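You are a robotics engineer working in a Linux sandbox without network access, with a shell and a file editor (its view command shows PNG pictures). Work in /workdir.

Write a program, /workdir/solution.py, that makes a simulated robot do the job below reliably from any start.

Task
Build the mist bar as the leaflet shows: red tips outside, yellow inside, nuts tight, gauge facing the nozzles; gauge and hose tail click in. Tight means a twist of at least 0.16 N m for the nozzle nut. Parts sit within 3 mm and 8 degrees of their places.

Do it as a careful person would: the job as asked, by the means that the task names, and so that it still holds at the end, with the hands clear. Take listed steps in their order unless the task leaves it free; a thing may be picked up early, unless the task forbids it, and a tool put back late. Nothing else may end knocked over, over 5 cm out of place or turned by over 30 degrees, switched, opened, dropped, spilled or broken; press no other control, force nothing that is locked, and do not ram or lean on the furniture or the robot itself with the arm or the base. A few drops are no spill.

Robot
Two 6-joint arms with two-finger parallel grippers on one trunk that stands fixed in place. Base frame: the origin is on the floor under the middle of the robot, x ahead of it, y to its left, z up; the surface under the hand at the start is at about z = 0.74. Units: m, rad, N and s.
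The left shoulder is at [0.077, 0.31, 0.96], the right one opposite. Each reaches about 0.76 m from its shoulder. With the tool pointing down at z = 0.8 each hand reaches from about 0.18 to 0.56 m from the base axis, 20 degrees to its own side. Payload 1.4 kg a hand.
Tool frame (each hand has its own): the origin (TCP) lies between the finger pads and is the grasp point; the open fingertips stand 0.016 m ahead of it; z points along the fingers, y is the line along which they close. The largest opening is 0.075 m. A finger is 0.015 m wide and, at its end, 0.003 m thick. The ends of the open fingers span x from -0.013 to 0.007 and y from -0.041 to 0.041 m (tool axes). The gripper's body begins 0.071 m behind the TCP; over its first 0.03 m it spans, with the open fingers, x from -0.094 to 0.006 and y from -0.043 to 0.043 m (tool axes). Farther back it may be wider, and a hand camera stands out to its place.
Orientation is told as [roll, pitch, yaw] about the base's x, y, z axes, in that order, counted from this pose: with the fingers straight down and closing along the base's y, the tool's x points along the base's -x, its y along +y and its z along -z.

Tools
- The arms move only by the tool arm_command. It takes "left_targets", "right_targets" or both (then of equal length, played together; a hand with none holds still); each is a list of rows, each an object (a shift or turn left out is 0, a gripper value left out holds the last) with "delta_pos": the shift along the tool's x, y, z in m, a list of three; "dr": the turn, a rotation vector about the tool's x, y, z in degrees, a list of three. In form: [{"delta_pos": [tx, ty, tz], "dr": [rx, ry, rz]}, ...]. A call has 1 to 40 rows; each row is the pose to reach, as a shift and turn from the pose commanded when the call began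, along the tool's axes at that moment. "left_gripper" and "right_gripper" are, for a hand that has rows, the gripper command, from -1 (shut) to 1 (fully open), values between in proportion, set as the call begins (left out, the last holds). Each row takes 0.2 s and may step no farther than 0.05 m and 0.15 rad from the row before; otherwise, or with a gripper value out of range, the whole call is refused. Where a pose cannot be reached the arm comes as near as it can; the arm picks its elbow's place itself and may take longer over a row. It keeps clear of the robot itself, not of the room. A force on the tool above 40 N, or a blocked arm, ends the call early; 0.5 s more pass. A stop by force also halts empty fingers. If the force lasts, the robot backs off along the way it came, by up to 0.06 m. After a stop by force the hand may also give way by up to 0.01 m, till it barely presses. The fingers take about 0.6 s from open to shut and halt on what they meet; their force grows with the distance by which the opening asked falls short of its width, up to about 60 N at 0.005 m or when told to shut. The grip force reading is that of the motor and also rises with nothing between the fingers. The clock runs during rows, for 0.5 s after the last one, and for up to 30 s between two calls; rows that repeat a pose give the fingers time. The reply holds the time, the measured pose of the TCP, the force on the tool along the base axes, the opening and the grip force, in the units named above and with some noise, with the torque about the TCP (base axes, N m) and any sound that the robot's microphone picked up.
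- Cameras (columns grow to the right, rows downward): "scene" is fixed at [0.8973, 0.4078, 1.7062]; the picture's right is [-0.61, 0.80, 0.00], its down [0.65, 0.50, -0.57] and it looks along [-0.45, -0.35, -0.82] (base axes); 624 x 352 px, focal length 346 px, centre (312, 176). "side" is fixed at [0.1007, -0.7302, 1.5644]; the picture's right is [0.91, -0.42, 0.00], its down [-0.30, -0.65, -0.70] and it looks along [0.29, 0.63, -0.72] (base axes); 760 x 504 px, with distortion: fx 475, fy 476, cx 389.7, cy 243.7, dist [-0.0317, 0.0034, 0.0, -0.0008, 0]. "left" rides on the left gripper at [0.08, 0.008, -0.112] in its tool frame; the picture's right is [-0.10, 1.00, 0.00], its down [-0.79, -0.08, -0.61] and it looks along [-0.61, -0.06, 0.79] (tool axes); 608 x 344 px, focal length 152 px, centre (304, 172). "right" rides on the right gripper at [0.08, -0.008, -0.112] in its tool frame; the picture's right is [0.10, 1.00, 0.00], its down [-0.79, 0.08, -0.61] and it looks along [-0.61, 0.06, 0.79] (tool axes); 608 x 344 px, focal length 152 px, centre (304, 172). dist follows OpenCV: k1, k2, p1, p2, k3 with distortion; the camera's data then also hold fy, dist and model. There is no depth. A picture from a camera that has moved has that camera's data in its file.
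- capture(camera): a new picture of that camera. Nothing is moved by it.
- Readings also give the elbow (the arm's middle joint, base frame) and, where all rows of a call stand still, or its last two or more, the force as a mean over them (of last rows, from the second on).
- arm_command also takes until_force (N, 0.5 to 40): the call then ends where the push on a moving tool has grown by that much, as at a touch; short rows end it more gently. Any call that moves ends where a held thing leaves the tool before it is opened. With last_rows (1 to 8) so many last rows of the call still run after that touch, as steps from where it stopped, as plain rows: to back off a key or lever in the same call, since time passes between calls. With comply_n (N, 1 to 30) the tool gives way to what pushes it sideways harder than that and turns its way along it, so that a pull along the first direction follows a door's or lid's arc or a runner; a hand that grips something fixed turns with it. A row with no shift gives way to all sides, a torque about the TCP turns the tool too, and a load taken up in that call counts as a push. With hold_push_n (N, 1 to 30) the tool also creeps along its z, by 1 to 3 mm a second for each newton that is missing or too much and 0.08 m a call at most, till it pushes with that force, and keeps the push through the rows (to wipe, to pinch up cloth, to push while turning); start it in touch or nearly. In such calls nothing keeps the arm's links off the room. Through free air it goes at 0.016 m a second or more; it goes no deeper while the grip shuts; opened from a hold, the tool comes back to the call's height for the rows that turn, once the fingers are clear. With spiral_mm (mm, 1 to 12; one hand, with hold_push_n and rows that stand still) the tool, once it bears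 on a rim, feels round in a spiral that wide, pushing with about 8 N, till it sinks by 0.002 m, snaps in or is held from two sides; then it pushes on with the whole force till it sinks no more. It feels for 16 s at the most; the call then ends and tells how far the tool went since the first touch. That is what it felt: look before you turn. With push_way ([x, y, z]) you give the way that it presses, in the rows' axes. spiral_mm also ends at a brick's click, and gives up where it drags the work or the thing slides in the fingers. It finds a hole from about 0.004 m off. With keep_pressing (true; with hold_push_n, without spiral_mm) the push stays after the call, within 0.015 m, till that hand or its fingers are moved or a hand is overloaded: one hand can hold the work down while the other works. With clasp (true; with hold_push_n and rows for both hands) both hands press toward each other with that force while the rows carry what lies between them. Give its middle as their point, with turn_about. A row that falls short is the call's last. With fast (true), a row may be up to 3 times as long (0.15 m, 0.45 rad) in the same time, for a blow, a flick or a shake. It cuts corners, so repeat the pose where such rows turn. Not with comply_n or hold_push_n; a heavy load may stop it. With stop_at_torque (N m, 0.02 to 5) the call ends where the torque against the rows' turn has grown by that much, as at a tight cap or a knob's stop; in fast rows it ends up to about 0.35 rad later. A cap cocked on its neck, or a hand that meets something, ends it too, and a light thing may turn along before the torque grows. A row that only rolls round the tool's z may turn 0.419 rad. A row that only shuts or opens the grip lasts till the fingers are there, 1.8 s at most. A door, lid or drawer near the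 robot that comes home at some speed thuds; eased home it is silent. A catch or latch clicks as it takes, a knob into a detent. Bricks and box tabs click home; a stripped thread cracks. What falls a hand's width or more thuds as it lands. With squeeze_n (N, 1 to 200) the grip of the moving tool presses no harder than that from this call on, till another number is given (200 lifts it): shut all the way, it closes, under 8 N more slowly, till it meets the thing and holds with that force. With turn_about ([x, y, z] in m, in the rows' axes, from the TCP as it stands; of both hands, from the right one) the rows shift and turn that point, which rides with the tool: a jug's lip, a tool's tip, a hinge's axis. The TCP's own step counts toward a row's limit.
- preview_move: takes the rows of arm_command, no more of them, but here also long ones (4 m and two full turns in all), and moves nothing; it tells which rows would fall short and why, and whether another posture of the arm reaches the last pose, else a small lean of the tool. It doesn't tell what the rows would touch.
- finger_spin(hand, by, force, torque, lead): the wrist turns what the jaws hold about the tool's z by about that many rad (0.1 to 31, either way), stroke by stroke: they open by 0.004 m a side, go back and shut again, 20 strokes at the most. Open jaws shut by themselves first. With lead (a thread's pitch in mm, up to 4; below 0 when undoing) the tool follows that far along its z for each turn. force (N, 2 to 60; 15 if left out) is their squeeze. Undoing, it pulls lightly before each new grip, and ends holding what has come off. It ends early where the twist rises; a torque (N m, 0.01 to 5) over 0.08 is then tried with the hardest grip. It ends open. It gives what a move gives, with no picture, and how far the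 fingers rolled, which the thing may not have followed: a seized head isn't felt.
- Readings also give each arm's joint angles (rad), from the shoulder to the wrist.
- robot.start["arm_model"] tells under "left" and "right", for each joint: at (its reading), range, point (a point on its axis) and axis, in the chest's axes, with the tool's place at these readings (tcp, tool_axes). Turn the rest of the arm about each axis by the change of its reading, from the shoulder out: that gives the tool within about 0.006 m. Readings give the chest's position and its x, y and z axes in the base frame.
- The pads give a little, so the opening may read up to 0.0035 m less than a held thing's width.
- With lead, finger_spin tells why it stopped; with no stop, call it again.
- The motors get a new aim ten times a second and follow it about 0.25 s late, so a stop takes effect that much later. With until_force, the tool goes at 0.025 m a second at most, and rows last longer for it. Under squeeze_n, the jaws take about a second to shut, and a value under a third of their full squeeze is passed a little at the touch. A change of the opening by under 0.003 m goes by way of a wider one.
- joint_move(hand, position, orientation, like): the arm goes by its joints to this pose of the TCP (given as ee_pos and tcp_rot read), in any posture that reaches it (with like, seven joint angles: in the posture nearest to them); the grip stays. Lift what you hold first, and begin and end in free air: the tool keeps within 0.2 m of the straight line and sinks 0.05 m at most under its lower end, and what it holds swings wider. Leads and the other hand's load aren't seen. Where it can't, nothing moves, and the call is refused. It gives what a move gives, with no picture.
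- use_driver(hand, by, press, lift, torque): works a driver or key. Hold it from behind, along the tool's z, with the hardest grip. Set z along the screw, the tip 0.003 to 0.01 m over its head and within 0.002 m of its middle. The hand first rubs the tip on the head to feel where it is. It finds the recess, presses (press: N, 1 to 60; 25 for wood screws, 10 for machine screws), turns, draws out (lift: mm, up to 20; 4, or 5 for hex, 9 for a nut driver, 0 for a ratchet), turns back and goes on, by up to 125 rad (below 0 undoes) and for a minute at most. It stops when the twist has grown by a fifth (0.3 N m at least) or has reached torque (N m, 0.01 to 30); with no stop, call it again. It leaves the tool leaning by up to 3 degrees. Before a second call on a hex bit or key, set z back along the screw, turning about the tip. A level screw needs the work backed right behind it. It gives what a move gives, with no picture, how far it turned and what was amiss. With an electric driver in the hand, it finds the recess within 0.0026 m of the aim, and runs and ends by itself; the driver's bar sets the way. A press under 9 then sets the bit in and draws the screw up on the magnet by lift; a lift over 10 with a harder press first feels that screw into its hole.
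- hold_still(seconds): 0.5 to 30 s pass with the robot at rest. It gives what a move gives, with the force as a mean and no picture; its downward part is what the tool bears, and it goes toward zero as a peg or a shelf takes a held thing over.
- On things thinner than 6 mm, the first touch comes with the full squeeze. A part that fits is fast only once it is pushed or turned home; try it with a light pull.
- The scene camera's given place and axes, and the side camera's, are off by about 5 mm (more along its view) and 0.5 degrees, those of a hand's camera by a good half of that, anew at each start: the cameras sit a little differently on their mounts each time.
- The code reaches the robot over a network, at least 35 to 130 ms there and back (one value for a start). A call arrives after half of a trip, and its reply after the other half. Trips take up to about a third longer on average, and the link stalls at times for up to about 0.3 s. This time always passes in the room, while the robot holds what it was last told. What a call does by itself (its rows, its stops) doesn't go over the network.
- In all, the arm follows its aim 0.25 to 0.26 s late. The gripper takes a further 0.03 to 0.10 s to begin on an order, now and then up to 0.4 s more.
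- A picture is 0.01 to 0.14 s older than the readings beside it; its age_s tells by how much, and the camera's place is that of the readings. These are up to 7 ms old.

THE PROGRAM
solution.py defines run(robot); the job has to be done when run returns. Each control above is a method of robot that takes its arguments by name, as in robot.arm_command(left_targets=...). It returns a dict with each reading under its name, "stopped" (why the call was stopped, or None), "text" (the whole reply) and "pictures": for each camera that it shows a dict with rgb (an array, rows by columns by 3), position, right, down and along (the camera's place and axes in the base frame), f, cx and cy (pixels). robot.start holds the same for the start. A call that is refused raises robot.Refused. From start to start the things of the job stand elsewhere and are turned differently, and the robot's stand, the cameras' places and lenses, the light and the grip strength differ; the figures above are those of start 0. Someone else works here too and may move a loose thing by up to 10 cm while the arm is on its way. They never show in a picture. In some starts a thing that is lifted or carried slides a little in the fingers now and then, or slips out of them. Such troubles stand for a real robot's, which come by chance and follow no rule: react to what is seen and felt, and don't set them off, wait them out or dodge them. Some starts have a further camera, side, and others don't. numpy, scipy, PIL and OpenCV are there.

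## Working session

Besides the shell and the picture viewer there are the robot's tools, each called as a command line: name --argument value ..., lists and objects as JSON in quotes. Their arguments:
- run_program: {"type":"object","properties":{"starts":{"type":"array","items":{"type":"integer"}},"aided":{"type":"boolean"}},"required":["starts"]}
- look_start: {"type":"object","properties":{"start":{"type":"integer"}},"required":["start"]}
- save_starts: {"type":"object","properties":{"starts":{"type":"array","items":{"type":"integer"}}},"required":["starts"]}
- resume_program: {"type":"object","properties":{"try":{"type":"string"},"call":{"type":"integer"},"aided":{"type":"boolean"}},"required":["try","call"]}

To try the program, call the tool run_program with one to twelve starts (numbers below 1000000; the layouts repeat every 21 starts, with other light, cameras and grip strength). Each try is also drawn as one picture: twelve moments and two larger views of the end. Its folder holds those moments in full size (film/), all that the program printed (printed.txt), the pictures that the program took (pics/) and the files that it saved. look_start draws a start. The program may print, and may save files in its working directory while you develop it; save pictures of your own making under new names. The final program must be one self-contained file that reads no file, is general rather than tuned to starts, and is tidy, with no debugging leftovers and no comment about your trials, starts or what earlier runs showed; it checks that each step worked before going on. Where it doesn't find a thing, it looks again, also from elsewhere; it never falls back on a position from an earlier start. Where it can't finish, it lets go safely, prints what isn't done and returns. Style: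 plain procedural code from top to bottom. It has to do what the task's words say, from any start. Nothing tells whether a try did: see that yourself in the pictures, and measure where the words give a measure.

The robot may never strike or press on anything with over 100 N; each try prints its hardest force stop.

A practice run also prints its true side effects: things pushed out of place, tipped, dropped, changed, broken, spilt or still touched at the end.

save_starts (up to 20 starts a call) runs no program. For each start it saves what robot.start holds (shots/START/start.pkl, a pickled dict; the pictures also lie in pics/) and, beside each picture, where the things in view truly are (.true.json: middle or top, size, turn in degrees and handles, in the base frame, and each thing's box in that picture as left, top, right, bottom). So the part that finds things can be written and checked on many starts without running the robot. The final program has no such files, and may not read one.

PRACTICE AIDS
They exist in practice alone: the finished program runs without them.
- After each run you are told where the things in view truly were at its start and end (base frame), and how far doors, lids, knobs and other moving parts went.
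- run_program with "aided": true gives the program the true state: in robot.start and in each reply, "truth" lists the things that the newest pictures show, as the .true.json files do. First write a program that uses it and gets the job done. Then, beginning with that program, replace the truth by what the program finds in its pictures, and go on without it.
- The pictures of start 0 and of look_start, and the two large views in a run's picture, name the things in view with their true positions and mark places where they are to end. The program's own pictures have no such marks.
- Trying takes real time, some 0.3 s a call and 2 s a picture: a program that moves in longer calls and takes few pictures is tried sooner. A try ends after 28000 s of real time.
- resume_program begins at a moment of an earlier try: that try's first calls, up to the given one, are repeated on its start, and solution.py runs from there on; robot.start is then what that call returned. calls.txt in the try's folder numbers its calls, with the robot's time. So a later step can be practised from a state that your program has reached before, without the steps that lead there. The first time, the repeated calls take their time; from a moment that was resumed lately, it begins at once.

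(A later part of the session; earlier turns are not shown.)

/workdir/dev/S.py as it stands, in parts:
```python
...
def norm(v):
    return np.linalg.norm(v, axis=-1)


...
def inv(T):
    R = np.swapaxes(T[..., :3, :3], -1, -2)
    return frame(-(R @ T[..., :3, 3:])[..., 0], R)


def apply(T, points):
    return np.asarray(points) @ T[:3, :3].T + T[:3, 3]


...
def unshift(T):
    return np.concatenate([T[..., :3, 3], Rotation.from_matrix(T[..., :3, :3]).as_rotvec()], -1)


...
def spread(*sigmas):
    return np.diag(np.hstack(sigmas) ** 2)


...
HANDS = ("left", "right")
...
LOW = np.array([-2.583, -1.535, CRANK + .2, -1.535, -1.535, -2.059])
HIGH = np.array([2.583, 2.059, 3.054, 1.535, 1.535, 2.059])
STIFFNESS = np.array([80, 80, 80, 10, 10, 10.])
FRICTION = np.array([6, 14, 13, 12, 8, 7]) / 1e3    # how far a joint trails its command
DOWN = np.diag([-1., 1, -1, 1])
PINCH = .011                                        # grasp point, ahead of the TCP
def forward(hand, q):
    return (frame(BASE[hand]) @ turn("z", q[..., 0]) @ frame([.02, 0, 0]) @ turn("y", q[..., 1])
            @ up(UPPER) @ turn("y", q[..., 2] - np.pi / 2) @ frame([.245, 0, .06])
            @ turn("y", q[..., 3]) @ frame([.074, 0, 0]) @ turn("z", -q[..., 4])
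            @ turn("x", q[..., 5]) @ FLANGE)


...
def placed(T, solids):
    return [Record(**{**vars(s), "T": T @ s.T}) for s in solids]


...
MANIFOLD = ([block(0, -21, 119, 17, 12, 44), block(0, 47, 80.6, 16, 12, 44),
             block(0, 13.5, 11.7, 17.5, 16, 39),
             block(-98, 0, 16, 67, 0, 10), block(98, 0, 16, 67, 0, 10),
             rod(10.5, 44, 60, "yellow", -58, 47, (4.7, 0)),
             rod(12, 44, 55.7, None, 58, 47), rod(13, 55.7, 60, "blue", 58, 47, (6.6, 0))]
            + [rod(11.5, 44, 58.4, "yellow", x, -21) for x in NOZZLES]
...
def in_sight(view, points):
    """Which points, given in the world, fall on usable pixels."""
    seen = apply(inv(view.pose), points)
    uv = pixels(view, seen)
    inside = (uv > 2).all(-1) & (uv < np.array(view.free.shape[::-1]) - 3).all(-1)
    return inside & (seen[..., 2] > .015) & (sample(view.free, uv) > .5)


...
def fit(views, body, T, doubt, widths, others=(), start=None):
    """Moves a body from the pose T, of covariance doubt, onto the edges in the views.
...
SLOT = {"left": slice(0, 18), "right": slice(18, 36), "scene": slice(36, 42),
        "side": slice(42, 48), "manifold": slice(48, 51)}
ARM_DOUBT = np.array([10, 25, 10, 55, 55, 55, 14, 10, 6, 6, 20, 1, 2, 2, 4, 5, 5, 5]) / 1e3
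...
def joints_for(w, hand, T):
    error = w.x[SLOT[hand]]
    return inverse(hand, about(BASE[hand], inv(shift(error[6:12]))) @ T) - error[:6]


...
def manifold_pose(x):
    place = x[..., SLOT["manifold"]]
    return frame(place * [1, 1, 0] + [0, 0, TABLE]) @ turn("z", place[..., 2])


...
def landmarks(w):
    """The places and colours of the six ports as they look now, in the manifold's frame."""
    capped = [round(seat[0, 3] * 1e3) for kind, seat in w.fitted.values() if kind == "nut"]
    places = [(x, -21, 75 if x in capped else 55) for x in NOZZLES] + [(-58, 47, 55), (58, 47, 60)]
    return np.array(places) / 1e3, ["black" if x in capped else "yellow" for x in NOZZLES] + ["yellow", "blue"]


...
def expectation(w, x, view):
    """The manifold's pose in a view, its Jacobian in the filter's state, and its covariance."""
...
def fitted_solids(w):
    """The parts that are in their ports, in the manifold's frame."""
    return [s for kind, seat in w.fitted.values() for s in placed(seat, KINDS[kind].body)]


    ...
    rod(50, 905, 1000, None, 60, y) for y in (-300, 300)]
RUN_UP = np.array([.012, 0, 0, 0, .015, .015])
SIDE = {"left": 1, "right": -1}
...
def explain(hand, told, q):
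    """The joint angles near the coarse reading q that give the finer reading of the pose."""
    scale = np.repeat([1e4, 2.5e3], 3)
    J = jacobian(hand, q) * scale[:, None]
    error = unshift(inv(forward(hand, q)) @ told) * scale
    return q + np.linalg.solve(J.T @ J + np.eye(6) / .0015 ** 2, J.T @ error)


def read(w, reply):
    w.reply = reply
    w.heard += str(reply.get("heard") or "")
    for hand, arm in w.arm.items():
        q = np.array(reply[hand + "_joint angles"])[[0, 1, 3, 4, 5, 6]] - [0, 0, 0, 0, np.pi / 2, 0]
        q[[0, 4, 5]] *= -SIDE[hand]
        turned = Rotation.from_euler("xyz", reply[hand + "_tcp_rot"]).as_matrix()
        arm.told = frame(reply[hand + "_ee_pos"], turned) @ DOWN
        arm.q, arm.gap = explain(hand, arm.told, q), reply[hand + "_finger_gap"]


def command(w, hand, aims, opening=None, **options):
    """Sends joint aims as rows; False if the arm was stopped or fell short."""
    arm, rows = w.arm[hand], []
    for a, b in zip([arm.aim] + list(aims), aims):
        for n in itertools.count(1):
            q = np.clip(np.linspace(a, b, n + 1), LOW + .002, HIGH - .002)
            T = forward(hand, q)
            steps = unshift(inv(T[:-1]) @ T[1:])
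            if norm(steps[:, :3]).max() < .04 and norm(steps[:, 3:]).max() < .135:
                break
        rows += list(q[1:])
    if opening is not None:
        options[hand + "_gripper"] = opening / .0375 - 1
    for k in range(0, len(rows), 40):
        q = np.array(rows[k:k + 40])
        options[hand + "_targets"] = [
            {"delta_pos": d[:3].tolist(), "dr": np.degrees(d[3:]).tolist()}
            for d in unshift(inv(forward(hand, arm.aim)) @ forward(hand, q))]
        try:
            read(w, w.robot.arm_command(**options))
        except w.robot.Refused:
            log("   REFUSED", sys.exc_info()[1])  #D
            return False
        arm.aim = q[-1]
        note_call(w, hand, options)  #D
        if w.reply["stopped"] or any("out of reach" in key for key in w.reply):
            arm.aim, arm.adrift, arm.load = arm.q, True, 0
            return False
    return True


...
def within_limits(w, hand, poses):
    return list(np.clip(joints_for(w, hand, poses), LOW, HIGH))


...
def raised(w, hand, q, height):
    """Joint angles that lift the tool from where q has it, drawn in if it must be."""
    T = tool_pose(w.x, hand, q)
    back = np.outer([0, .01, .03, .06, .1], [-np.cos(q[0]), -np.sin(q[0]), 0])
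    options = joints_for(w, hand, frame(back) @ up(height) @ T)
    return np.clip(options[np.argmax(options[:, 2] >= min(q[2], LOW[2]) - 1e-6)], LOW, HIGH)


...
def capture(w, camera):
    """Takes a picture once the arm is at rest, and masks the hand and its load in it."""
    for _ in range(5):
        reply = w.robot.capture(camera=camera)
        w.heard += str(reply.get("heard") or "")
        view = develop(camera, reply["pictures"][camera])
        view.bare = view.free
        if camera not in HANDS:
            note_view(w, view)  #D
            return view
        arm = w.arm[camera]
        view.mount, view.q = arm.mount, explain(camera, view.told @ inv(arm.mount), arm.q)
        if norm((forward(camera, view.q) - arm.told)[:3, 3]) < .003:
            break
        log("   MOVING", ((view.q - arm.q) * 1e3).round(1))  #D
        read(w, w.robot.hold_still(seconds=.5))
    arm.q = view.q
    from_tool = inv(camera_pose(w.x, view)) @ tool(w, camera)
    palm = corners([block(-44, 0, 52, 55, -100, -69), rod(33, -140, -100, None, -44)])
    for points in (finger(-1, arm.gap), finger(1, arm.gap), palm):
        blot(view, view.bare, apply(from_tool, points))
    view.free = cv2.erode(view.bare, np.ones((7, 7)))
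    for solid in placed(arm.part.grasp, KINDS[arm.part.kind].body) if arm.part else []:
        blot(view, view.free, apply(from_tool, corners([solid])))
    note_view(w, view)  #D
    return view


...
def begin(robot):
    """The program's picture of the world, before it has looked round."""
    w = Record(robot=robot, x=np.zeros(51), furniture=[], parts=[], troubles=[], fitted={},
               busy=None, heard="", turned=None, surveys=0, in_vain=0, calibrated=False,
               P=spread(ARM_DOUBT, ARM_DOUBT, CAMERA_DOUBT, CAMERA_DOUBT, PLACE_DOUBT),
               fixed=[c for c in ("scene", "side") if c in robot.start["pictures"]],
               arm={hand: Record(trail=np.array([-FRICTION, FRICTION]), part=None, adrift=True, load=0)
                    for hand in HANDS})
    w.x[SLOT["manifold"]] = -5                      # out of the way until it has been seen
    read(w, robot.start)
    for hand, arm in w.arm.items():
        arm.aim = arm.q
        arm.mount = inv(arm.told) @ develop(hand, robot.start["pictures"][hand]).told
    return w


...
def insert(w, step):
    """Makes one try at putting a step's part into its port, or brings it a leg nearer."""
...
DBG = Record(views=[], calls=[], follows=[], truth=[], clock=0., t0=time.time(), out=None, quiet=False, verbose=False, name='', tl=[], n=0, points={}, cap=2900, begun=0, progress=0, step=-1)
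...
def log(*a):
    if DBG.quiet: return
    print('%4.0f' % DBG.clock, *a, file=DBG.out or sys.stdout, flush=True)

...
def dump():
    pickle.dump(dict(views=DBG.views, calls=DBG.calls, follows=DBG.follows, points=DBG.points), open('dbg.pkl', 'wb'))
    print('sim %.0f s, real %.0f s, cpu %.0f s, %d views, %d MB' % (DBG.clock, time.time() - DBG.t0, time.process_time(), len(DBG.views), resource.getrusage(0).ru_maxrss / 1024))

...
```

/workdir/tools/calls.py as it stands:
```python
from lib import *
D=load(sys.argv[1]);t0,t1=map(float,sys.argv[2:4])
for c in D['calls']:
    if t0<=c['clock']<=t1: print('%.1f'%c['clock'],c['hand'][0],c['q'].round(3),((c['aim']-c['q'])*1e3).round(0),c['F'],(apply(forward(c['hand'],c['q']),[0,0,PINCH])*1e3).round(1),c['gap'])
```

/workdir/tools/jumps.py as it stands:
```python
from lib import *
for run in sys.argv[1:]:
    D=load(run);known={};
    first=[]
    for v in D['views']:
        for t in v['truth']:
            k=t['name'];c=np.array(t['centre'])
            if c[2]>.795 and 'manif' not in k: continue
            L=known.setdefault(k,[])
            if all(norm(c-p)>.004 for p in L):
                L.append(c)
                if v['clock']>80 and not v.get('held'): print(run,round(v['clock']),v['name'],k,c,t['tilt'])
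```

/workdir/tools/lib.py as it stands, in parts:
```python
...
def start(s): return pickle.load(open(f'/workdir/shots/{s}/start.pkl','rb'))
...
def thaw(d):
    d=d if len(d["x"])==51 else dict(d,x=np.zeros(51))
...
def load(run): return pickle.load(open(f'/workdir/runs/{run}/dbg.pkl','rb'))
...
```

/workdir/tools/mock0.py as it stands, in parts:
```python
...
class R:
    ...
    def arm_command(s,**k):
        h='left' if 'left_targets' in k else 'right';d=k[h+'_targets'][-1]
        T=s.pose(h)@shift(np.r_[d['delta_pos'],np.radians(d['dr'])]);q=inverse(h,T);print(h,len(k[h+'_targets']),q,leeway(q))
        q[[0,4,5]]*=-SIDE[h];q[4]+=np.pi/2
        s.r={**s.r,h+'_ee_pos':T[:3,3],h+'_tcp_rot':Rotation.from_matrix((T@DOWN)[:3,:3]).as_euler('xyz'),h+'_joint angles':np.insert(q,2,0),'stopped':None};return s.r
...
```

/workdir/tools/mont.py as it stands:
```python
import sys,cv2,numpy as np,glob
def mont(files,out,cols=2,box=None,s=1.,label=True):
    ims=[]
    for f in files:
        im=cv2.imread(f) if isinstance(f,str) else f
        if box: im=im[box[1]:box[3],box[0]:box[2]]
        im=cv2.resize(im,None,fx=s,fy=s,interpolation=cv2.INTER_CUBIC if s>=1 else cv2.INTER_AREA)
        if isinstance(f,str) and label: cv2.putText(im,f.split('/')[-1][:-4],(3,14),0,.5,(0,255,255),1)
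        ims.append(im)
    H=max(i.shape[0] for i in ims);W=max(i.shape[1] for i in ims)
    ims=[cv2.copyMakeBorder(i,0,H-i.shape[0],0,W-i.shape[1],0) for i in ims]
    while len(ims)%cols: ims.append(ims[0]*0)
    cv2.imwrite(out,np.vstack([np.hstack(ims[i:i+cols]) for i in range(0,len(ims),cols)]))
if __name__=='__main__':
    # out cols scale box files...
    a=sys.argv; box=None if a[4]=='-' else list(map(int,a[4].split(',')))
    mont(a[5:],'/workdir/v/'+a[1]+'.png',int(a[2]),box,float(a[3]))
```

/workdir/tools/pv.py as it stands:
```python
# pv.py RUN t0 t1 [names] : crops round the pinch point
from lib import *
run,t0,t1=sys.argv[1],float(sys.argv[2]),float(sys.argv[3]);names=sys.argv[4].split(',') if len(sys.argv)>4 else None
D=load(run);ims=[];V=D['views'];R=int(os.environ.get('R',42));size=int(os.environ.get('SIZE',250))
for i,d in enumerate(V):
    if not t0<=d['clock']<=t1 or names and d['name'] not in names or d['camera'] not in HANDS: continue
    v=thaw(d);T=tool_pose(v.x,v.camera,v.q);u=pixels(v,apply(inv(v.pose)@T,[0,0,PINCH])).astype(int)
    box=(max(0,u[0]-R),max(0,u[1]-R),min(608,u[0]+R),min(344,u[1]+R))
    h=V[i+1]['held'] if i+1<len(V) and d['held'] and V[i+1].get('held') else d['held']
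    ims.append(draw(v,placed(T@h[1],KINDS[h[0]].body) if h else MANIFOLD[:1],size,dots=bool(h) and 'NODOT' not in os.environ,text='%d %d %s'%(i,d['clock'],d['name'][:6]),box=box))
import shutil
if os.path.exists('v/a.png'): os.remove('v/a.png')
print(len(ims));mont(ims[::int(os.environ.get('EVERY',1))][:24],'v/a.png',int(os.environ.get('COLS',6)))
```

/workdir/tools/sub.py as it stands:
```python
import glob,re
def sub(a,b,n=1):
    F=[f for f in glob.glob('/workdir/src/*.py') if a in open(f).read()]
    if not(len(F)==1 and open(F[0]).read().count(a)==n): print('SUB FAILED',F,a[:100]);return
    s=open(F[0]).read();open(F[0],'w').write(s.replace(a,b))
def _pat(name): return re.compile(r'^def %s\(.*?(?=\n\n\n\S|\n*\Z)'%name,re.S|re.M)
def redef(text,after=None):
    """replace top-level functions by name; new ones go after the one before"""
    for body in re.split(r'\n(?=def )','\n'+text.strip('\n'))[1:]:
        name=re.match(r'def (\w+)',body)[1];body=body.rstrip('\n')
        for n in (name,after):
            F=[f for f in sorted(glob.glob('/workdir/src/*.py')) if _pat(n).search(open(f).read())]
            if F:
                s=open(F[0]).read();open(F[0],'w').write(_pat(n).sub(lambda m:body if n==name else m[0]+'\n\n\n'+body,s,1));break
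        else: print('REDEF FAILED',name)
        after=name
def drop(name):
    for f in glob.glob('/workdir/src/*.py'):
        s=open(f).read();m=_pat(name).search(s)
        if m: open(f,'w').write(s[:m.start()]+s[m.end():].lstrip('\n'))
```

```bash
cd /workdir; python tools/calls.py 021_start16 262 269;  python tools/calls.py 021_start16 283 298; python - <<'E'
import sys; sys.path.insert(0,'/workdir/tools')
from lib import *
D=load('021_start16')
for f in D['follows']:
    if 266<f['clock']<268: print(f['path'].round(3))
E
cat tools/lib.py
```

```text
265.1 l [-0.232  1.433  0.566  0.176  0.248  0.823] [ -4.  12.  -0. -11.  -7.  -9.] [-4.6, 1.2, 1.0] [759.4 122.4 780.7] 0.0264
267.1 l [-0.232  1.523  0.447  0.273  0.239  0.824] [-4. 75. -5. 37. -2.  6.] [6.5, -1.5, 0.1] [751.3 125.4 751.2] 0.0264
268.6 l [-0.233  1.523  0.447  0.272  0.239  0.824] [ 0. -1. -0.  1.  0.  0.] [1.9, -1.6, 0.1] [751.2 125.2 750.8] 0.0264
285.0 l [-0.263  1.467  0.492  0.195  0.074  0.562] [-4. 14. -6.  9. -8. -7.] [5.0, -0.8, -1.0] [760.3 122.2 779.9] 0.0264
289.4 l [-0.259  1.528  0.438  0.278  0.077  0.557] [  3. 108.   5.  45.   7.  -5.] [-9.4, 2.0, 14.4] [746.3 128.3 746. ] 0.0264
291.2 l [-0.257  1.544  0.403  0.296  0.082  0.562] [ 1. 74. 39. 40.  4.  5.] [-3.8, 1.0, 10.3] [747.5 128.5 746.7] 0.0264
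293.1 l [-0.256  1.568  0.356  0.316  0.082  0.562] [-0. 54. 86. 20. -8.  4.] [-5.3, 0.4, 11.0] [748.8 128.7 746.4] 0.0264
294.4 l [-0.257  1.536  0.449  0.213  0.084  0.561] [ 0. 61. -7. 22. -4.  0.] [-7.6, 1.5, 8.0] [753.7 126.3 747.2] 0.0264
295.6 l [-0.258  1.557  0.413  0.204  0.081  0.561] [  0.   3.  35. -40. -10.  -0.] [2.2, -0.5, 1.3] [758.4 125.  749.6] 0.0264
297.1 l [-0.256  1.546  0.452  0.185  0.083  0.564] [ -2.  11. -10.  19.  -2.  -2.] [-7.0, 1.3, 2.2] [756.  126.5 743.9] 0.011
[[-0.232  1.513  0.44   0.315  0.244  0.823]
 [-0.232  1.522  0.44   0.309  0.244  0.823]
 [-0.232  1.533  0.44   0.304  0.244  0.823]
 [-0.232  1.544  0.44   0.3    0.244  0.823]
 [-0.232  1.557  0.44   0.297  0.244  0.823]
 [-0.233  1.571  0.44   0.296  0.244  0.823]
 [-0.233  1.587  0.44   0.298  0.244  0.823]]
import os; os.environ["OPENBLAS_NUM_THREADS"]="1"
import sys,json,glob,pickle,time; sys.path.insert(0,'/workdir/dev'); sys.path.insert(0,'/workdir/tools')
import S
from S import *
from mont import mont
np.set_printoptions(precision=4,suppress=True,linewidth=190)
NAMES={'nozzle strainer':'strainer','red spray tip':'red tip','yellow spray tip':'yellow tip','nozzle nut':'nut','hose tail':'hose tail','pressure gauge':'gauge'}
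HALF={'strainer':.0155,'red tip':.009,'yellow tip':.009,'nut':.011,'hose tail':.028,'gauge':.0395}
def truth(s):
    T={}
    for f in glob.glob(f'/workdir/shots/{s}/pics/*.true.json'):
        for t in json.load(open(f))['things']: T[(t['name'],tuple(t['centre']))]=t
    return list(T.values())
def start(s): return pickle.load(open(f'/workdir/shots/{s}/start.pkl','rb'))
def draw(view,solids,size=300,pad=10,dots=True,text='',box=None):
    uv=outline(within(view,getattr(view,"bare",view.free)),solids,[])[1];H,W=view.rgb.shape[:2]
    al=pixels(view,apply(inv(view.pose),corners(solids)))
    x0,y0,x1,y1=box or (*np.clip(al.min(0)-pad,0,[W-9,H-9]).astype(int),*np.clip(al.max(0)+pad,9,[W,H]).astype(int))
    s=min(size/(x1-x0),size/(y1-y0))
    im=cv2.resize(view.rgb[y0:y1,x0:x1,::-1],None,fx=s,fy=s,interpolation=cv2.INTER_CUBIC)
    for u in uv if dots else (): cv2.circle(im,tuple((((u-[x0,y0]+.5)*s-.5)*8).round().astype(int).tolist()),8,(255,0,255),-1,cv2.LINE_AA,3)
    cv2.putText(im,text,(3,13),0,.45,(0,255,255),1)
    return im
def thaw(d):
    d=d if len(d["x"])==51 else dict(d,x=np.zeros(51))
    rgb=cv2.imread(d['file']) if 'file' in d else cv2.imdecode(d['png'],1);sm=cv2.GaussianBlur(rgb.astype(np.float32),(0,0),.6)
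    un=lambda b:np.unpackbits(b)[:rgb.size//3].reshape(rgb.shape[:2])*np.uint8(64)
    v=Record(**{**d,'free':un(d['free']),'bare':un(d['bare'])},rgb=rgb,tones=np.int16(sm@OPPONENT.T*64),maps={c:np.uint8(m*64) for c,m in colour_maps(sm).items()});v.pose=camera_pose(v.x,v);return v
def load(run): return pickle.load(open(f'/workdir/runs/{run}/dbg.pkl','rb'))
def world(s=0):
    return begin(Record(start=start(s%21)))
def surveyed(run,n=18):
    D=load(run);w=world();V=[thaw(d) for d in D['views'][:n]];q=DBG.quiet;DBG.quiet=True
    for v in V: calibrate(w,v,True)
    for v in V: v.pose=camera_pose(w.x,v)
    DBG.quiet=q;T={(t['name'],tuple(t['centre'])):t for v in V for t in v.truth}.values()
    m=[t for t in T if 'manif' in t['name']][0]
    A=manifold_pose(w.x)@inv(frame([*m['centre'][:2],TABLE])@turn('z',np.radians(m['yaw'])))
    return w,V,[dict(t,c=apply(A,t['centre']),T=A@frame(t['centre'])@turn('z',np.radians(t['yaw']))) for t in T]
cv2.setNumThreads(1)
```

```bash
cd /workdir; for r in 29 8; do echo == $r; W=125 tools/g 021_start$r 170 999 "route|gap|GONE|LOST|NOT |!|SLID|set down|BLOCK|TIGHT|REFUSED|MOVING" | awk '/route/{r=$0;next}{if(r)print r;r="";print}'; done; python tools/jumps.py 021_start29 | cut -c1-150 | tail -12
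```

```text
== 29
 219 route yellow tip left tilt 56 cost 2.8 4.1 slant 0.0 
 236 gap 0.0109 19.4 [-0.2 -0.8 18.2] 
 255 set down err [-2.1 4.6 0.] tilt 0 yaw 174.0
 265 route strainer left tilt 58 cost 0.6 2.2 slant 0.0 
 281 gap 0.0 17.5 [0.2 1. 25.4] 
 284 NOT TAKEN strainer [0.7591 0.4029 0.7773] False
 284 route strainer left tilt 58 cost 1.7 3.4 slant 0.0 
 290 NOT TAKEN strainer [0.7758 0.4214 0.7529] True
 301 route red tip left tilt 56 cost 7.8 9.2 slant -0.2 
 317 gap 0.0111 6.3 [-3.4 1.6 17.2] 
 336 set down err [-1.1 2.6 0.] tilt 0 yaw 10.0
 348 NOT TAKEN strainer [0.7747 0.4208 0.7522] True
 355 NOT TAKEN strainer [0.7753 0.4211 0.7523] True
 455 route strainer left tilt 68 cost 15.8 18.4 slant 0.65 
 474 gap 0.0181 6.1 [-1.3 -4. 28.] 
 490 set down err [-3.3 -3. 7.5] tilt 83 yaw -6.0
 497 route gauge left tilt 68 cost 7.1 10.7 slant -0.5 
 512 gap 0.0252 3.8 [11.8 -0.3 62.7] ASKEW
 531 set down err [29.7 -31. 32.5] tilt 96 yaw 57.0
== 8
 220 route yellow tip left tilt 54 cost 5.2 6.4 slant 0.2 
 235 gap 0.0112 6.0 [-0.5 -0.7 20.3] 
 254 set down err [-3.2 6.3 0.] tilt 0 yaw 178.0
 264 route strainer left tilt 58 cost 0.7 2.3 slant 0.0 
 278 gap 0.0163 6.5 [-0.7 -0.5 24.8] 
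 298 set down err [-1.2 2.3 0.5] tilt 0 yaw -34.0
 311 route red tip left tilt 56 cost 8.7 10.0 slant -0.35 
 330 NOT TAKEN red tip [0.7727 0.2401 0.7605] False
 340 route red tip left tilt 56 cost 10.1 11.5 slant -0.35 
 358 gap 0.0116 4.6 [0.3 1.7 22.] 
 372 set down err [0.8 1.3 0.] tilt 0 yaw 90.0
 380 route strainer left tilt 68 cost 15.2 17.8 slant 0.65 
 400 gap 0.0184 7.3 [-1.4 -3.6 28.9] 
 416 set down err [9.8 6.2 0.4] tilt 83 yaw -152.0
 416 BLOCKER red tip [0.676 0.306 0.757] 11.896804230496667
 427 route red tip left tilt 35 cost 0.2 0.5 slant 0.0 
 440 gap 0.0109 18.3 [0.8 0.2 18.7] 
 458 set down err [-3. 5.4 0.] tilt 0 yaw 67.0
 466 route gauge left tilt 66 cost 6.6 9.9 slant -0.5 
 485 gap 0.0218 9.4 [10.7 0.8 63.4] 
 502 set down err [-14. 29.4 17.5] tilt 79 yaw 143.0
021_start29 262 look_from_best yellow spray tip [ 0.28  -0.043  0.757] 0
021_start29 287 look_from_best nozzle strainer [0.771 0.417 0.747] 83
021_start29 345 look_from_best red spray tip [ 0.291 -0.113  0.757] 0
021_start29 494 look_from_best nozzle strainer [0.68  0.309 0.756] 83
```

```bash
cd /workdir; W=140 tools/g 021_start29 264 282 "locate|refine|take|nudge|gap"; python tools/calls.py 021_start29 272 282 | cut -c1-140 | tail -5; W=140 tools/g 021_start8 484 503 "."; rm -f v/a.png; SIZE=260 COLS=4 python tools/pv.py 021_start29 266 288 take,look_from_best
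```

```text
 265 locate strainer 1.42 0.70 0.91 1 err [4.1 -1.3 3.5] tilt 0 yaw 78.0
 269 refine strainer 0.67 0.83 [-0.1 0.2 0.2]
 269 refine strainer 0.58 0.83 [-0.3 0.4 0.3]
 269 take 0 [0.4 0.6 -21.8] err [3.6 -0.8 4.1] tilt 0 yaw 78.0
 272 refine strainer 0.59 0.77 [0.3 3.5 -0.1]
 272 take 1 [-0.9 2.2 -5.1] err [4. 2.7 3.9] tilt 0 yaw 78.0
 273 refine strainer 0.64 0.79 [-0. 0.4 -0.2]
 273 take 2 [-1.4 0.1 -5.7] err [3.9 3.1 3.7] tilt 0 yaw 78.0
 275 refine strainer 0.64 0.80 [0.1 0.3 -0.4]
 275 take 3 [-1.4 -0.6 -5.3] err [4. 3.5 3.3] tilt 0 yaw 78.0
 278 nudge 3 [0.4 0.3 1.] [0.3 -3.4 -0.5]
 281 gap 0.0 17.5 [0.2 1. 25.4] 
274.9 l [0.161 1.392 0.648 0.104 0.095 0.094] [  4.  13.   0. -10.  -1.  -2.] [-8.4, -1.1, 3.0] [765.6 401.6 777.2] 0.0325
276.0 l [0.158 1.395 0.645 0.107 0.094 0.096] [ 2. 13.  8. -4. -4. -0.] [0.7, -0.1, 0.4] [765.2 400.  775.5] 0.0325
277.0 l [0.158 1.398 0.644 0.114 0.085 0.095] [ 1. 12.  3.  6. -8.  2.] [-4.6, -2.2, 0.7] [763.5 400.8 772. ] 0.0325
277.9 l [0.157 1.401 0.643 0.114 0.079 0.095] [ 1. 11.  3. -9. -5.  1.] [-5.2, -0.9, 0.8] [763.2 401.2 770.4] 0.0325
281.1 l [0.157 1.403 0.643 0.107 0.075 0.095] [ 1.  9.  2. -3. -1.  0.] [-4.3, -1.4, 0.6] [763.8 402.4 770.3] 0.0
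 485 gap 0.0218 9.4 [10.7 0.8 63.4] 
 488 bring cost 0.6
 494 held 0.51 0.54 0.81 [0.3 0.4 0.8 -1.6] [0.7 0.4 2.3 -7.8] 0.0214 err [-1.3 3.3 1.] tilt 5 yaw 136.0
 494 bring cost 0.3
 498 lower -3.0 0.6
 502 set down err [-14. 29.4 17.5] tilt 79 yaw 143.0
5
```

View /workdir/v/a.png

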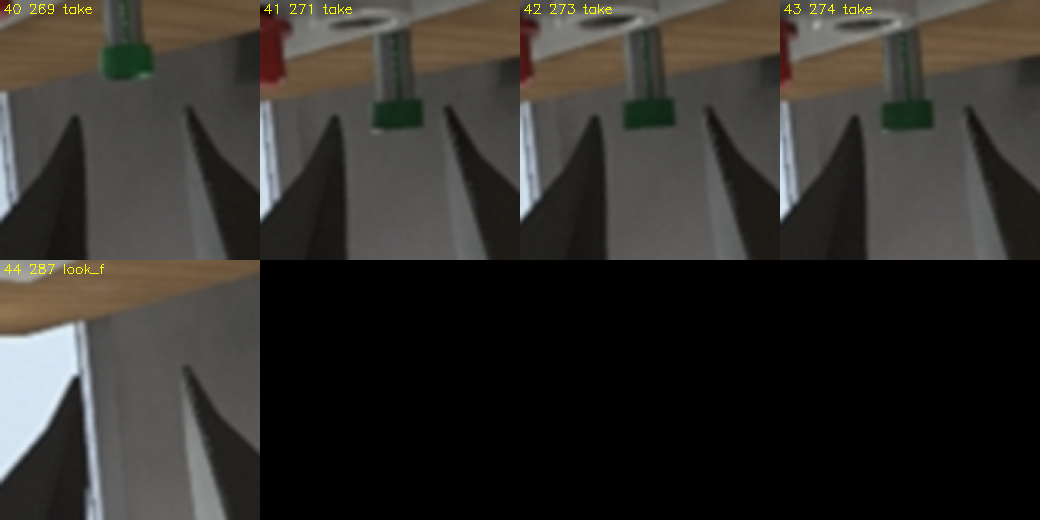

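```bash
cd /workdir; grep -E " 27[6-9]\.| 281\." runs/021_start29/calls.txt; cat > solution.py <<'E'
import numpy as np, cv2
def run(robot):
    def show(tag):
        r = robot.capture(camera='left')
        cv2.imwrite(tag + '.png', np.ascontiguousarray(r['pictures']['left']['rgb'][..., ::-1]))
        print(tag, [(t['centre'], t['tilt']) for t in r.get('truth', []) if 'strainer' in t['name'] and .38 < t['centre'][1] < .44])
    show('a0')
    for i, g in enumerate((.024, .019, .015, .011)):
        r = robot.arm_command(left_targets=[{}] * 4, left_gripper=g / .0375 - 1, squeeze_n=6)
        print(g, r['left_finger_gap'], r['left_finger_force'], r['left_ee_pos'], r['stopped'])
        show('a%d' % (i + 1))
E
```

```text
109 276.0 s arm_command
110 277.0 s arm_command
111 277.9 s arm_command
112 281.1 s arm_command
```

resume_program --try "021_start29" --call 111 --aided true

```text
start 29: the program ran to its end; ended at 284 s after 9 calls; force stops 0; side effects: mistbar strainer2 is still touched; picture: runs/022_start29/film.png
truly, at the start (base frame, m): mist bar manifold middle [0.495, 0.048, 0.775], turned -138.0 degrees; nozzle strainer middle [0.787, 0.466, 0.755], turned -109.0 degrees; red spray tip middle [0.773, 0.237, 0.757], turned 114.0 degrees; nozzle strainer middle [0.511, 0.227, 0.755], turned -99.0 degrees; yellow spray tip middle [0.748, 0.132, 0.757], turned -118.0 degrees; nozzle strainer middle [0.761, 0.403, 0.763], turned 78.0 degrees; yellow spray tip middle [0.581, 0.183, 0.749], turned 71.0 degrees; nozzle strainer middle [0.546, -0.068, 0.755], turned 106.0 degrees; red spray tip middle [0.723, 0.372, 0.757], turned -50.0 degrees; nozzle nut middle [0.503, -0.112, 0.751], turned 170.0 degrees; nozzle nut middle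 [0.229, -0.16, 0.759], turned 54.0 degrees; nozzle nut middle [0.348, 0.138, 0.751], turned 22.0 degrees; nozzle nut middle [0.364, -0.087, 0.759], turned 47.0 degrees; pressure gauge middle [0.795, 0.178, 0.787], turned 120.0 degrees; hose tail middle [0.451, 0.168, 0.768], turned -90.0 degrees; white fittings board middle [0.286, -0.165, 0.749], turned -133.0 degrees
truly, at the end (base frame, m): mist bar manifold middle [0.495, 0.048, 0.775], turned -138.0 degrees; nozzle strainer middle [0.787, 0.466, 0.755], turned -109.0 degrees; red spray tip middle [0.773, 0.237, 0.757], turned 114.0 degrees; nozzle strainer middle [0.511, 0.227, 0.755], turned -99.0 degrees; yellow spray tip middle [0.28, -0.043, 0.757], turned 174.0 degrees; nozzle strainer middle [0.762, 0.406, 0.763], turned 74.0 degrees; yellow spray tip middle [0.581, 0.183, 0.749], turned 71.0 degrees; nozzle strainer middle [0.546, -0.068, 0.755], turned 106.0 degrees; red spray tip middle [0.723, 0.372, 0.757], turned -50.0 degrees; nozzle nut middle [0.503, -0.112, 0.751], turned 170.0 degrees; nozzle nut middle [0.229, -0.16, 0.759], turned 54.0 degrees; nozzle nut middle [0.348, 0.138, 0.751], turned 22.0 degrees; nozzle nut middle [0.364, -0.087, 0.759], turned 47.0 degrees; pressure gauge middle [0.795, 0.178, 0.787], turned 120.0 degrees; hose tail middle [0.451, 0.168, 0.768], turned -90.0 degrees; white parts board middle [0.708, 0.274, 0.75], turned -136.0 degrees
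a0 [([0.761, 0.403, 0.763], 0)]
0.024 0.0236 0.1 [0.7554, 0.4011, 0.778] None
a1 [([0.761, 0.403, 0.764], 1)]
0.019 0.0196 0.1 [0.7554, 0.4009, 0.7779] None
a2 [([0.762, 0.406, 0.763], 9)]
0.015 0.0163 6.4 [0.7555, 0.4011, 0.7781] None
a3 [([0.762, 0.406, 0.763], 6)]
0.011 0.0163 5.9 [0.7555, 0.4011, 0.7781] None
a4 [([0.762, 0.406, 0.763], 6)]
```

```bash
cd /workdir; rm -f v/a.png; python tools/mont.py a 5 3 264,120,344,200 runs/022_start29/a{0,1,2,3,4}.png
```

```text
(no output)
```

View /workdir/v/a.png

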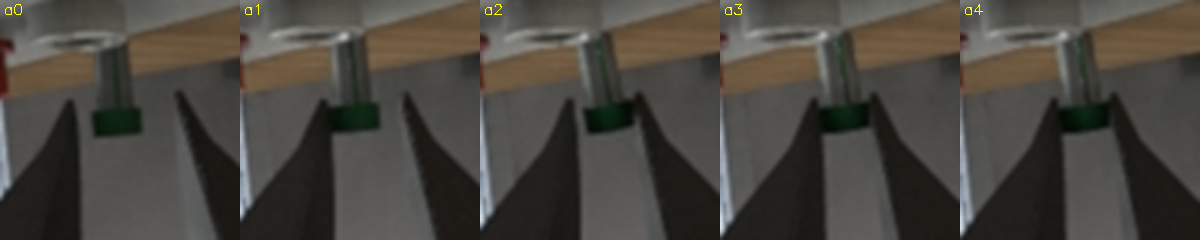

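```bash
cd /workdir; cat > tools/q23.py <<'E'
from lib import *
DBG.quiet=True
out={}
for run in sys.argv[2:]:
    D=load(run); M=[]
    for d in D['views']:
        if d['camera'] not in HANDS or d['name']=='survey' or len(d['x'])!=51: continue
        v=thaw(d); w=Record(x=v.x,fitted=v.fitted); T=manifold_pose(v.x)
        if in_sight(v,apply(T,landmarks(w)[0])).sum()<4: continue
        f=fit([v],MANIFOLD,T,spread([.004]*3,[.02]*3),(3,1.8,1.2,.7),placed(T,fitted_solids(w)))
        if f.score>.35: M.append(dict(camera=v.camera,q=v.q,mount=v.mount,clock=v.clock,seen=inv(v.pose)@f.T,doubt=f.doubt,x=v.x,name=v.name,n=len(v.fitted),aim=v.aim))
    out[run]=dict(M=M,calls=D['calls'],follows=D['follows']); print(run,len(M),flush=True)
pickle.dump(out,open('dev/play%s.pkl'%sys.argv[1],'wb'))
E
(python tools/q23.py a 018_start15 018_start5 018_start9 & python tools/q23.py b 018_start16 018_start8 021_start8 021_start29; wait)
```

```text
018_start16 57
018_start8 65
018_start15 182
021_start8 16
021_start29 14
018_start5 189
018_start9 120
```

```bash
cd /workdir; cat > tools/q24.py <<'E'
from lib import *
from scipy.optimize import least_squares
R={**pickle.load(open('dev/playa.pkl','rb')),**pickle.load(open('dev/playb.pkl','rb'))}
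def states(D,hand,b):
    """true - reading at each view, by a play operator of width b"""
    ev=[(c['clock'],1,c['q']) for c in D['calls'] if c['hand']==hand]
    for f in D['follows']:
        if f['hand']==hand and len(f['path'])>1: ev+=[(f['clock']-1e-3,i/1e3,q) for i,q in enumerate(f['path'][:-1])]
    M=[m for m in D['M'] if m['camera']==hand]
    ev+=[(m['clock']+1e-3,2,m['q']) for m in M]; ev.sort(key=lambda e:e[:2]); t=np.zeros(6); o=[]
    for _,k,q in ev:
        t=np.clip(t,q-b/2,q+b/2)
        if k==2: o.append(t-q)
    return M,np.array(o)
def design(M,hand):
    x=M[len(M)//2]['x']; A=[];Y=[]
    for m in M:
        v=Record(**m); xx=x.copy()
        e,H,doubt=expectation(Record(P=np.zeros((51,51))),xx,v)
        W=np.linalg.cholesky(np.linalg.inv(.3*doubt+3*m['doubt'])).T
        seg=np.zeros((6,18)); k=max(0,min(m['n'],12)-7); seg[:,3*k:3*k+3]=H[:,48:51]
        A.append(W@np.c_[H[:,SLOT[hand]],seg]); Y.append(W@unshift(inv(e)@m['seen']))
    return np.array(A),np.array(Y)
def solve(A,Y,S,js):
    X=np.concatenate([A]+[A[:,:,j:j+1]*S[:,None,j:j+1] for j in js],2); wt=np.ones(len(A))
    pr=np.diag(np.r_[ARM_DOUBT,[.02]*18,[10]*len(js)]**-2.)
    for _ in range(5):
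        Xw=(X*wt[:,None,None]).reshape(-1,X.shape[2]); C=np.linalg.inv(Xw.T@Xw+pr); p=C@Xw.T@(Y*wt[:,None]).ravel()
        r2=((Y-X@p)**2).sum(1); wt=1/np.sqrt(1+r2/20)
    return p[36:],np.sqrt(np.diag(C))[36:],np.log1p(r2/20).mean()*20
if __name__=='__main__':
  for run,D in R.items():
    for hand in HANDS:
        M,_=states(D,hand,np.zeros(6))
        if len(M)<35: continue
        A,Y=design(M,hand); print(run,hand,len(M),'base %.2f'%solve(A,Y,_,[])[2])
        for b in (.003,.006,.012):
            p,s,c=solve(A,Y,states(D,hand,np.full(6,b))[1],range(6)); print('   b',b,(p*b*1e3).round(1),'+-',(s*b*1e3).round(1),'%.2f'%c)
E
python tools/q24.py
```

```text
018_start15 left 95 base 5.39
   b 0.003 [ 4.4  0.5  0.2 -3.7  2.8  1.2] +- [0.5 0.4 0.9 1.3 1.1 1.3] 4.44
   b 0.006 [ 5.1  0.5  0.2 -3.4 -0.8  0.9] +- [0.6 0.4 0.7 1.  1.3 1.5] 4.10
   b 0.012 [ 5.1  0.9 -0.5 -3.5 -3.2 -0.7] +- [0.9 0.4 0.7 0.9 1.4 2.1] 4.22
018_start15 right 87 base 10.13
   b 0.003 [4.9 1.9 3.9 2.2 0.8 6.9] +- [0.5 0.7 0.4 1.2 1.1 2.4] 8.20
   b 0.006 [6.2 3.2 3.1 2.6 2.8 9.3] +- [0.5 0.6 0.6 1.2 1.2 2.5] 7.39
   b 0.012 [6.2 4.1 1.  1.  1.3 9.8] +- [0.6 0.6 0.8 1.3 1.3 2.5] 7.54
018_start5 left 137 base 10.27
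   b 0.003 [ 3.7  1.1  0.8 -2.7 -2.2  0.6] +- [0.4 0.3 0.8 0.7 1.  0.9] 8.92
   b 0.006 [ 5.3  1.5  3.5  0.4 -0.5  2.2] +- [0.4 0.3 0.7 0.8 1.  1.3] 8.39
   b 0.012 [ 8.   1.7  2.8  1.1 -0.7  3.7] +- [0.8 0.3 0.6 0.8 1.  2. ] 8.68
018_start5 right 52 base 15.19
   b 0.003 [ 4.8  2.1  0.1  0.5 -2.9 -1.5] +- [1.1 1.  0.7 1.3 1.7 1.5] 14.62
   b 0.006 [ 4.9  2.5 -0.3  0.9 -1.7 -0.8] +- [1.  0.7 0.8 1.4 1.8 1.8] 14.39
   b 0.012 [ 2.4  1.3  0.3  1.1 -1.9  1.2] +- [1.  0.6 0.9 1.5 1.8 2. ] 14.80
018_start9 right 96 base 2.39
   b 0.003 [1.6 1.2 1.6 1.2 0.6 1. ] +- [0.6 0.5 0.5 0.6 1.  0.9] 2.20
   b 0.006 [ 3.   1.1  1.6  1.7 -1.   0.5] +- [0.8 0.6 0.6 0.8 1.1 1.1] 2.06
   b 0.012 [ 3.4  0.3  2.2  2.2 -1.5  0.5] +- [1.  0.7 0.9 1.  1.2 1.6] 2.05
018_start8 right 40 base 8.26
   b 0.003 [ 4.1  5.2 -0.3 -1.7 -0.3  4.4] +- [0.9 2.4 0.7 1.2 1.6 2.8] 7.53
   b 0.006 [ 6.8  9.1  0.8 -1.5  0.4  4.2] +- [1.1 1.3 0.7 1.2 1.8 2. ] 5.76
   b 0.012 [ 4.1  6.4  0.1  0.2 -5.1  3. ] +- [1.5 0.8 0.8 1.3 1.8 2. ] 5.90
```

```bash
cd /workdir; for f in runs/01[5-9]*/out.txt; do grep -A400 "route gauge" $f | awk '/route/{r=$0} /set down/{if(r~/gauge/){print r; print $0}}' | sed "s#^#${f:5:11}#" | cut -c1-140; done; cat tools/q10.py; python - <<'E'
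import sys; sys.path.insert(0,'/workdir/tools')
from lib import *
for r in ('018_start15','018_start5','021_start29','021_start8'):
    D=load(r);p=pickle.loads(D['points'][max(D['points'])])
    for h,a in p['arm'].items(): print(r,h,(a.trail*1e3).round(0).tolist())
E
```

```text
015_start142182    route gauge left tilt 15 cost 0.1 7.6 ('VIA', array([0.424, 0.074, 0.74 ]), 0)
015_start142218    set down err [-0.3 -0.6 -0.5] tilt 0 yaw -180.0
018_start151883    route gauge left tilt 62 cost 1.1 2.9 slant 0.0 
018_start151940    set down err [-2.5  3.8 -0.5] tilt 0 yaw -134.0
018_start5/1768    route gauge left tilt 35 cost 0.2 0.5 slant 0.0 
018_start5/1985    set down err [ 2.4 -1.  -0.5] tilt 0 yaw -136.0
from lib import *
import io
def job(f):
    DBG.quiet=True;c='/tmp/w_'+f[5:]
    if not os.path.exists(c):
        w,V,T=surveyed(f[5:]);find_furniture(w,V);find_parts(w,V,[k for k,_ in STEPS]);w.robot=None;pickle.dump(w,open(c,'wb'))
    w=pickle.load(open(c,'rb'));DBG.quiet=False;o=[f[9:],len(w.parts),'bx',(w.x[6]*1e3).round()];t0=time.time()
    for i,(k,seat) in enumerate(STEPS):
        P=[p for p in w.parts if p.kind==k]
        if not P: continue
        p=min(P,key=lambda p:min(norm(mark(p)-BASE[h]) for h in HANDS));DBG.out=io.StringIO();r=route(w,p,seat);l=DBG.out.getvalue().split();l=l[l.index('tilt')-1:] if r else l
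        o.append(f'{k[0]}:{l[0][0]}{l[2]}/{l[5]}'+('R'+l[7] if float(l[7]) else '')+('VIA' if r.stop is not None else '') if r else k[0]+':NONE')
        w.parts=[q for q in w.parts if q is not p];w.fitted[i]=k,seat
    return ' '.join(map(str,o+[round(time.time()-t0)]))
if __name__=='__main__':
    import multiprocessing as mp
    for o in mp.Pool(2).imap(job,[f'runs/{sys.argv[1]}_start{k}' for k in sys.argv[2:]]): print(o)
018_start15 left [[-4.0, 2.0, -27.0, -3.0, -7.0, -6.0], [2.0, 10.0, -2.0, 19.0, 6.0, 3.0]]
018_start15 right [[-4.0, -12.0, -24.0, -3.0, -10.0, -5.0], [1.0, 11.0, 3.0, 16.0, 8.0, 3.0]]
018_start5 left [[-5.0, -7.0, -30.0, -9.0, -9.0, -10.0], [3.0, 15.0, 3.0, 19.0, 7.0, 3.0]]
018_start5 right [[-4.0, -10.0, -27.0, -6.0, -7.0, -6.0], [5.0, 10.0, 4.0, 20.0, 6.0, 1.0]]
021_start29 left [[-5.0, -12.0, -4.0, -10.0, -6.0, -6.0], [4.0, 14.0, 5.0, 12.0, 3.0, 5.0]]
021_start29 right [[-5.0, -8.0, -13.0, -5.0, -9.0, -6.0], [6.0, 4.0, 6.0, 12.0, 8.0, 7.0]]
021_start8 left [[-4.0, -8.0, -18.0, -5.0, -6.0, -4.0], [3.0, 12.0, 3.0, 12.0, 5.0, 6.0]]
021_start8 right [[-4.0, -13.0, -13.0, -6.0, -9.0, -5.0], [6.0, 10.0, 8.0, 12.0, 8.0, 7.0]]
```

```bash
cd /workdir; grep -n "lying\|resting(" src/*.py | cut -c1-170; python - <<'E'
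import sys; sys.path.insert(0,'tools')
from sub import *
# play
sub("""FRICTION = np.array([6, 14, 13, 12, 8, 7]) / 1e3    # how far a joint trails its command
""","""FRICTION = np.array([4, 14, 13, 12, 8, 6]) / 1e3    # how far a joint's reading trails its command
PLAY = np.array([5, 0, 0, 0, 0, 0]) / 1e3           # how far a link may lie below its reading
""")
sub("""               arm={hand: Record(trail=np.array([-FRICTION, FRICTION]), part=None, adrift=True, load=0)
                    for hand in HANDS})""","""               arm={hand: Record(trail=np.array([-FRICTION, FRICTION + PLAY]), q=0, load=0,
                                 part=None, adrift=True) for hand in HANDS})""")
sub("""        arm.q, arm.gap = explain(hand, arm.told, q), reply[hand + "_finger_gap"]""",
"""        arm.reading, arm.gap = explain(hand, arm.told, q), reply[hand + "_finger_gap"]
        arm.q = np.clip(arm.q, arm.reading - PLAY, arm.reading)""")
sub("""        try:
            read(w, w.robot.arm_command(**options))
        except w.robot.Refused:
            log("   REFUSED", sys.exc_info()[1])  #D
            return False
        arm.aim = q[-1]
""","""        try:
            reply = w.robot.arm_command(**options)
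        except w.robot.Refused:
            log("   REFUSED", sys.exc_info()[1])  #D
            return False
        for aim in q:
            arm.aim, arm.q = aim, np.clip(arm.q, aim - arm.trail[1], aim - arm.trail[0])
        read(w, reply)
""")
sub("""        view.mount, view.q = arm.mount, explain(camera, view.told @ inv(arm.mount), arm.q)
        if norm((forward(camera, view.q) - arm.told)[:3, 3]) < .003:
            break
        log("   MOVING", ((view.q - arm.q) * 1e3).round(1))  #D
        read(w, w.robot.hold_still(seconds=.5))
    arm.q = view.q
""","""        q = explain(camera, view.told @ inv(arm.mount), arm.reading)
        if norm((forward(camera, q) - arm.told)[:3, 3]) < .003:
            break
        log("   MOVING", ((q - arm.q) * 1e3).round(1))  #D
        read(w, w.robot.hold_still(seconds=.5))
    arm.q = view.q = np.clip(arm.q, q - PLAY, q)
    view.mount = arm.mount
""")
sub("RUN_UP = np.array([.012,","RUN_UP = np.array([.014,")
# elbow limit
redef('''
def limited(q):
    """Joint angles kept in range; an elbow that must bend more leaves the hand's direction alone."""
    extra = np.maximum(LOW[2] - q[..., 2:3], 0)
    return np.clip(q + extra * [0, -.489, 1, -.511, 0, 0], LOW, HIGH)
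''','inverse')
sub("q = np.clip(np.linspace(a, b, n + 1), LOW + .002, HIGH - .002)","q = limited(np.linspace(a, b, n + 1))")
sub("list(np.clip(joints_for(w, hand, poses), LOW, HIGH))","list(limited(joints_for(w, hand, poses)))")
sub("np.clip(options[np.argmax(options[:, 2] >= min(q[2], LOW[2]) - 1e-6)], LOW, HIGH)","limited(options[np.argmax(options[:, 2] >= min(q[2], LOW[2]) - 1e-6)])")
E
python - <<'E'
import pickle
s=pickle.load(open('/workdir/shots/0/start.pkl','rb'))
m=s['arm_model']['left']
print([ (j['range']) for j in (m['joints'] if 'joints' in m else [v for v in m.values() if isinstance(v,dict) and 'range' in v])])
E
```

```text
src/b_shapes.py:66:                  colour=colour, mark=.009, hold=.0173, widths=[.011], lying=103,
src/b_shapes.py:71:# widths: the openings at which it is held; lying: its lean in degrees when it lies; play: how far
src/b_shapes.py:76:                       colour="green", mark=.0265, hold=.0265, widths=[.0165], lying=83,
src/b_shapes.py:81:                  colour="black", mark=.011, hold=.014, widths=[.028], lying=90,
src/b_shapes.py:84:                        colour="blue", mark=.023, hold=.026, widths=[.0225], lying=90,
src/b_shapes.py:88:                    colour="yellow", mark=.018, hold=.057, widths=[.0216, .049], lying=90,
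src/f_survey.py:86:def resting(w, kind, point, yaw, tipped=0):
src/f_survey.py:151:    ways += [(yaw, spec.lying, .06, .04) for yaw in yaws]
src/f_survey.py:156:        T = resting(w, kind, point, yaw, tipped)
src/g_plan.py:262:                         ([(yaw, KINDS[part.kind].lying) for yaw in yaws], np.inf)):
src/g_plan.py:264:            stops.append(resting(w, part.kind, spot, *way))
src/h_hand.py:148:    ways = list(itertools.product(np.arange(8) * np.pi / 4, (0, KINDS[part.kind].lying)))
src/h_hand.py:150:        places = [resting(w, part.kind, spot, *way) @ spins(part.kind)[::3]
[]
```

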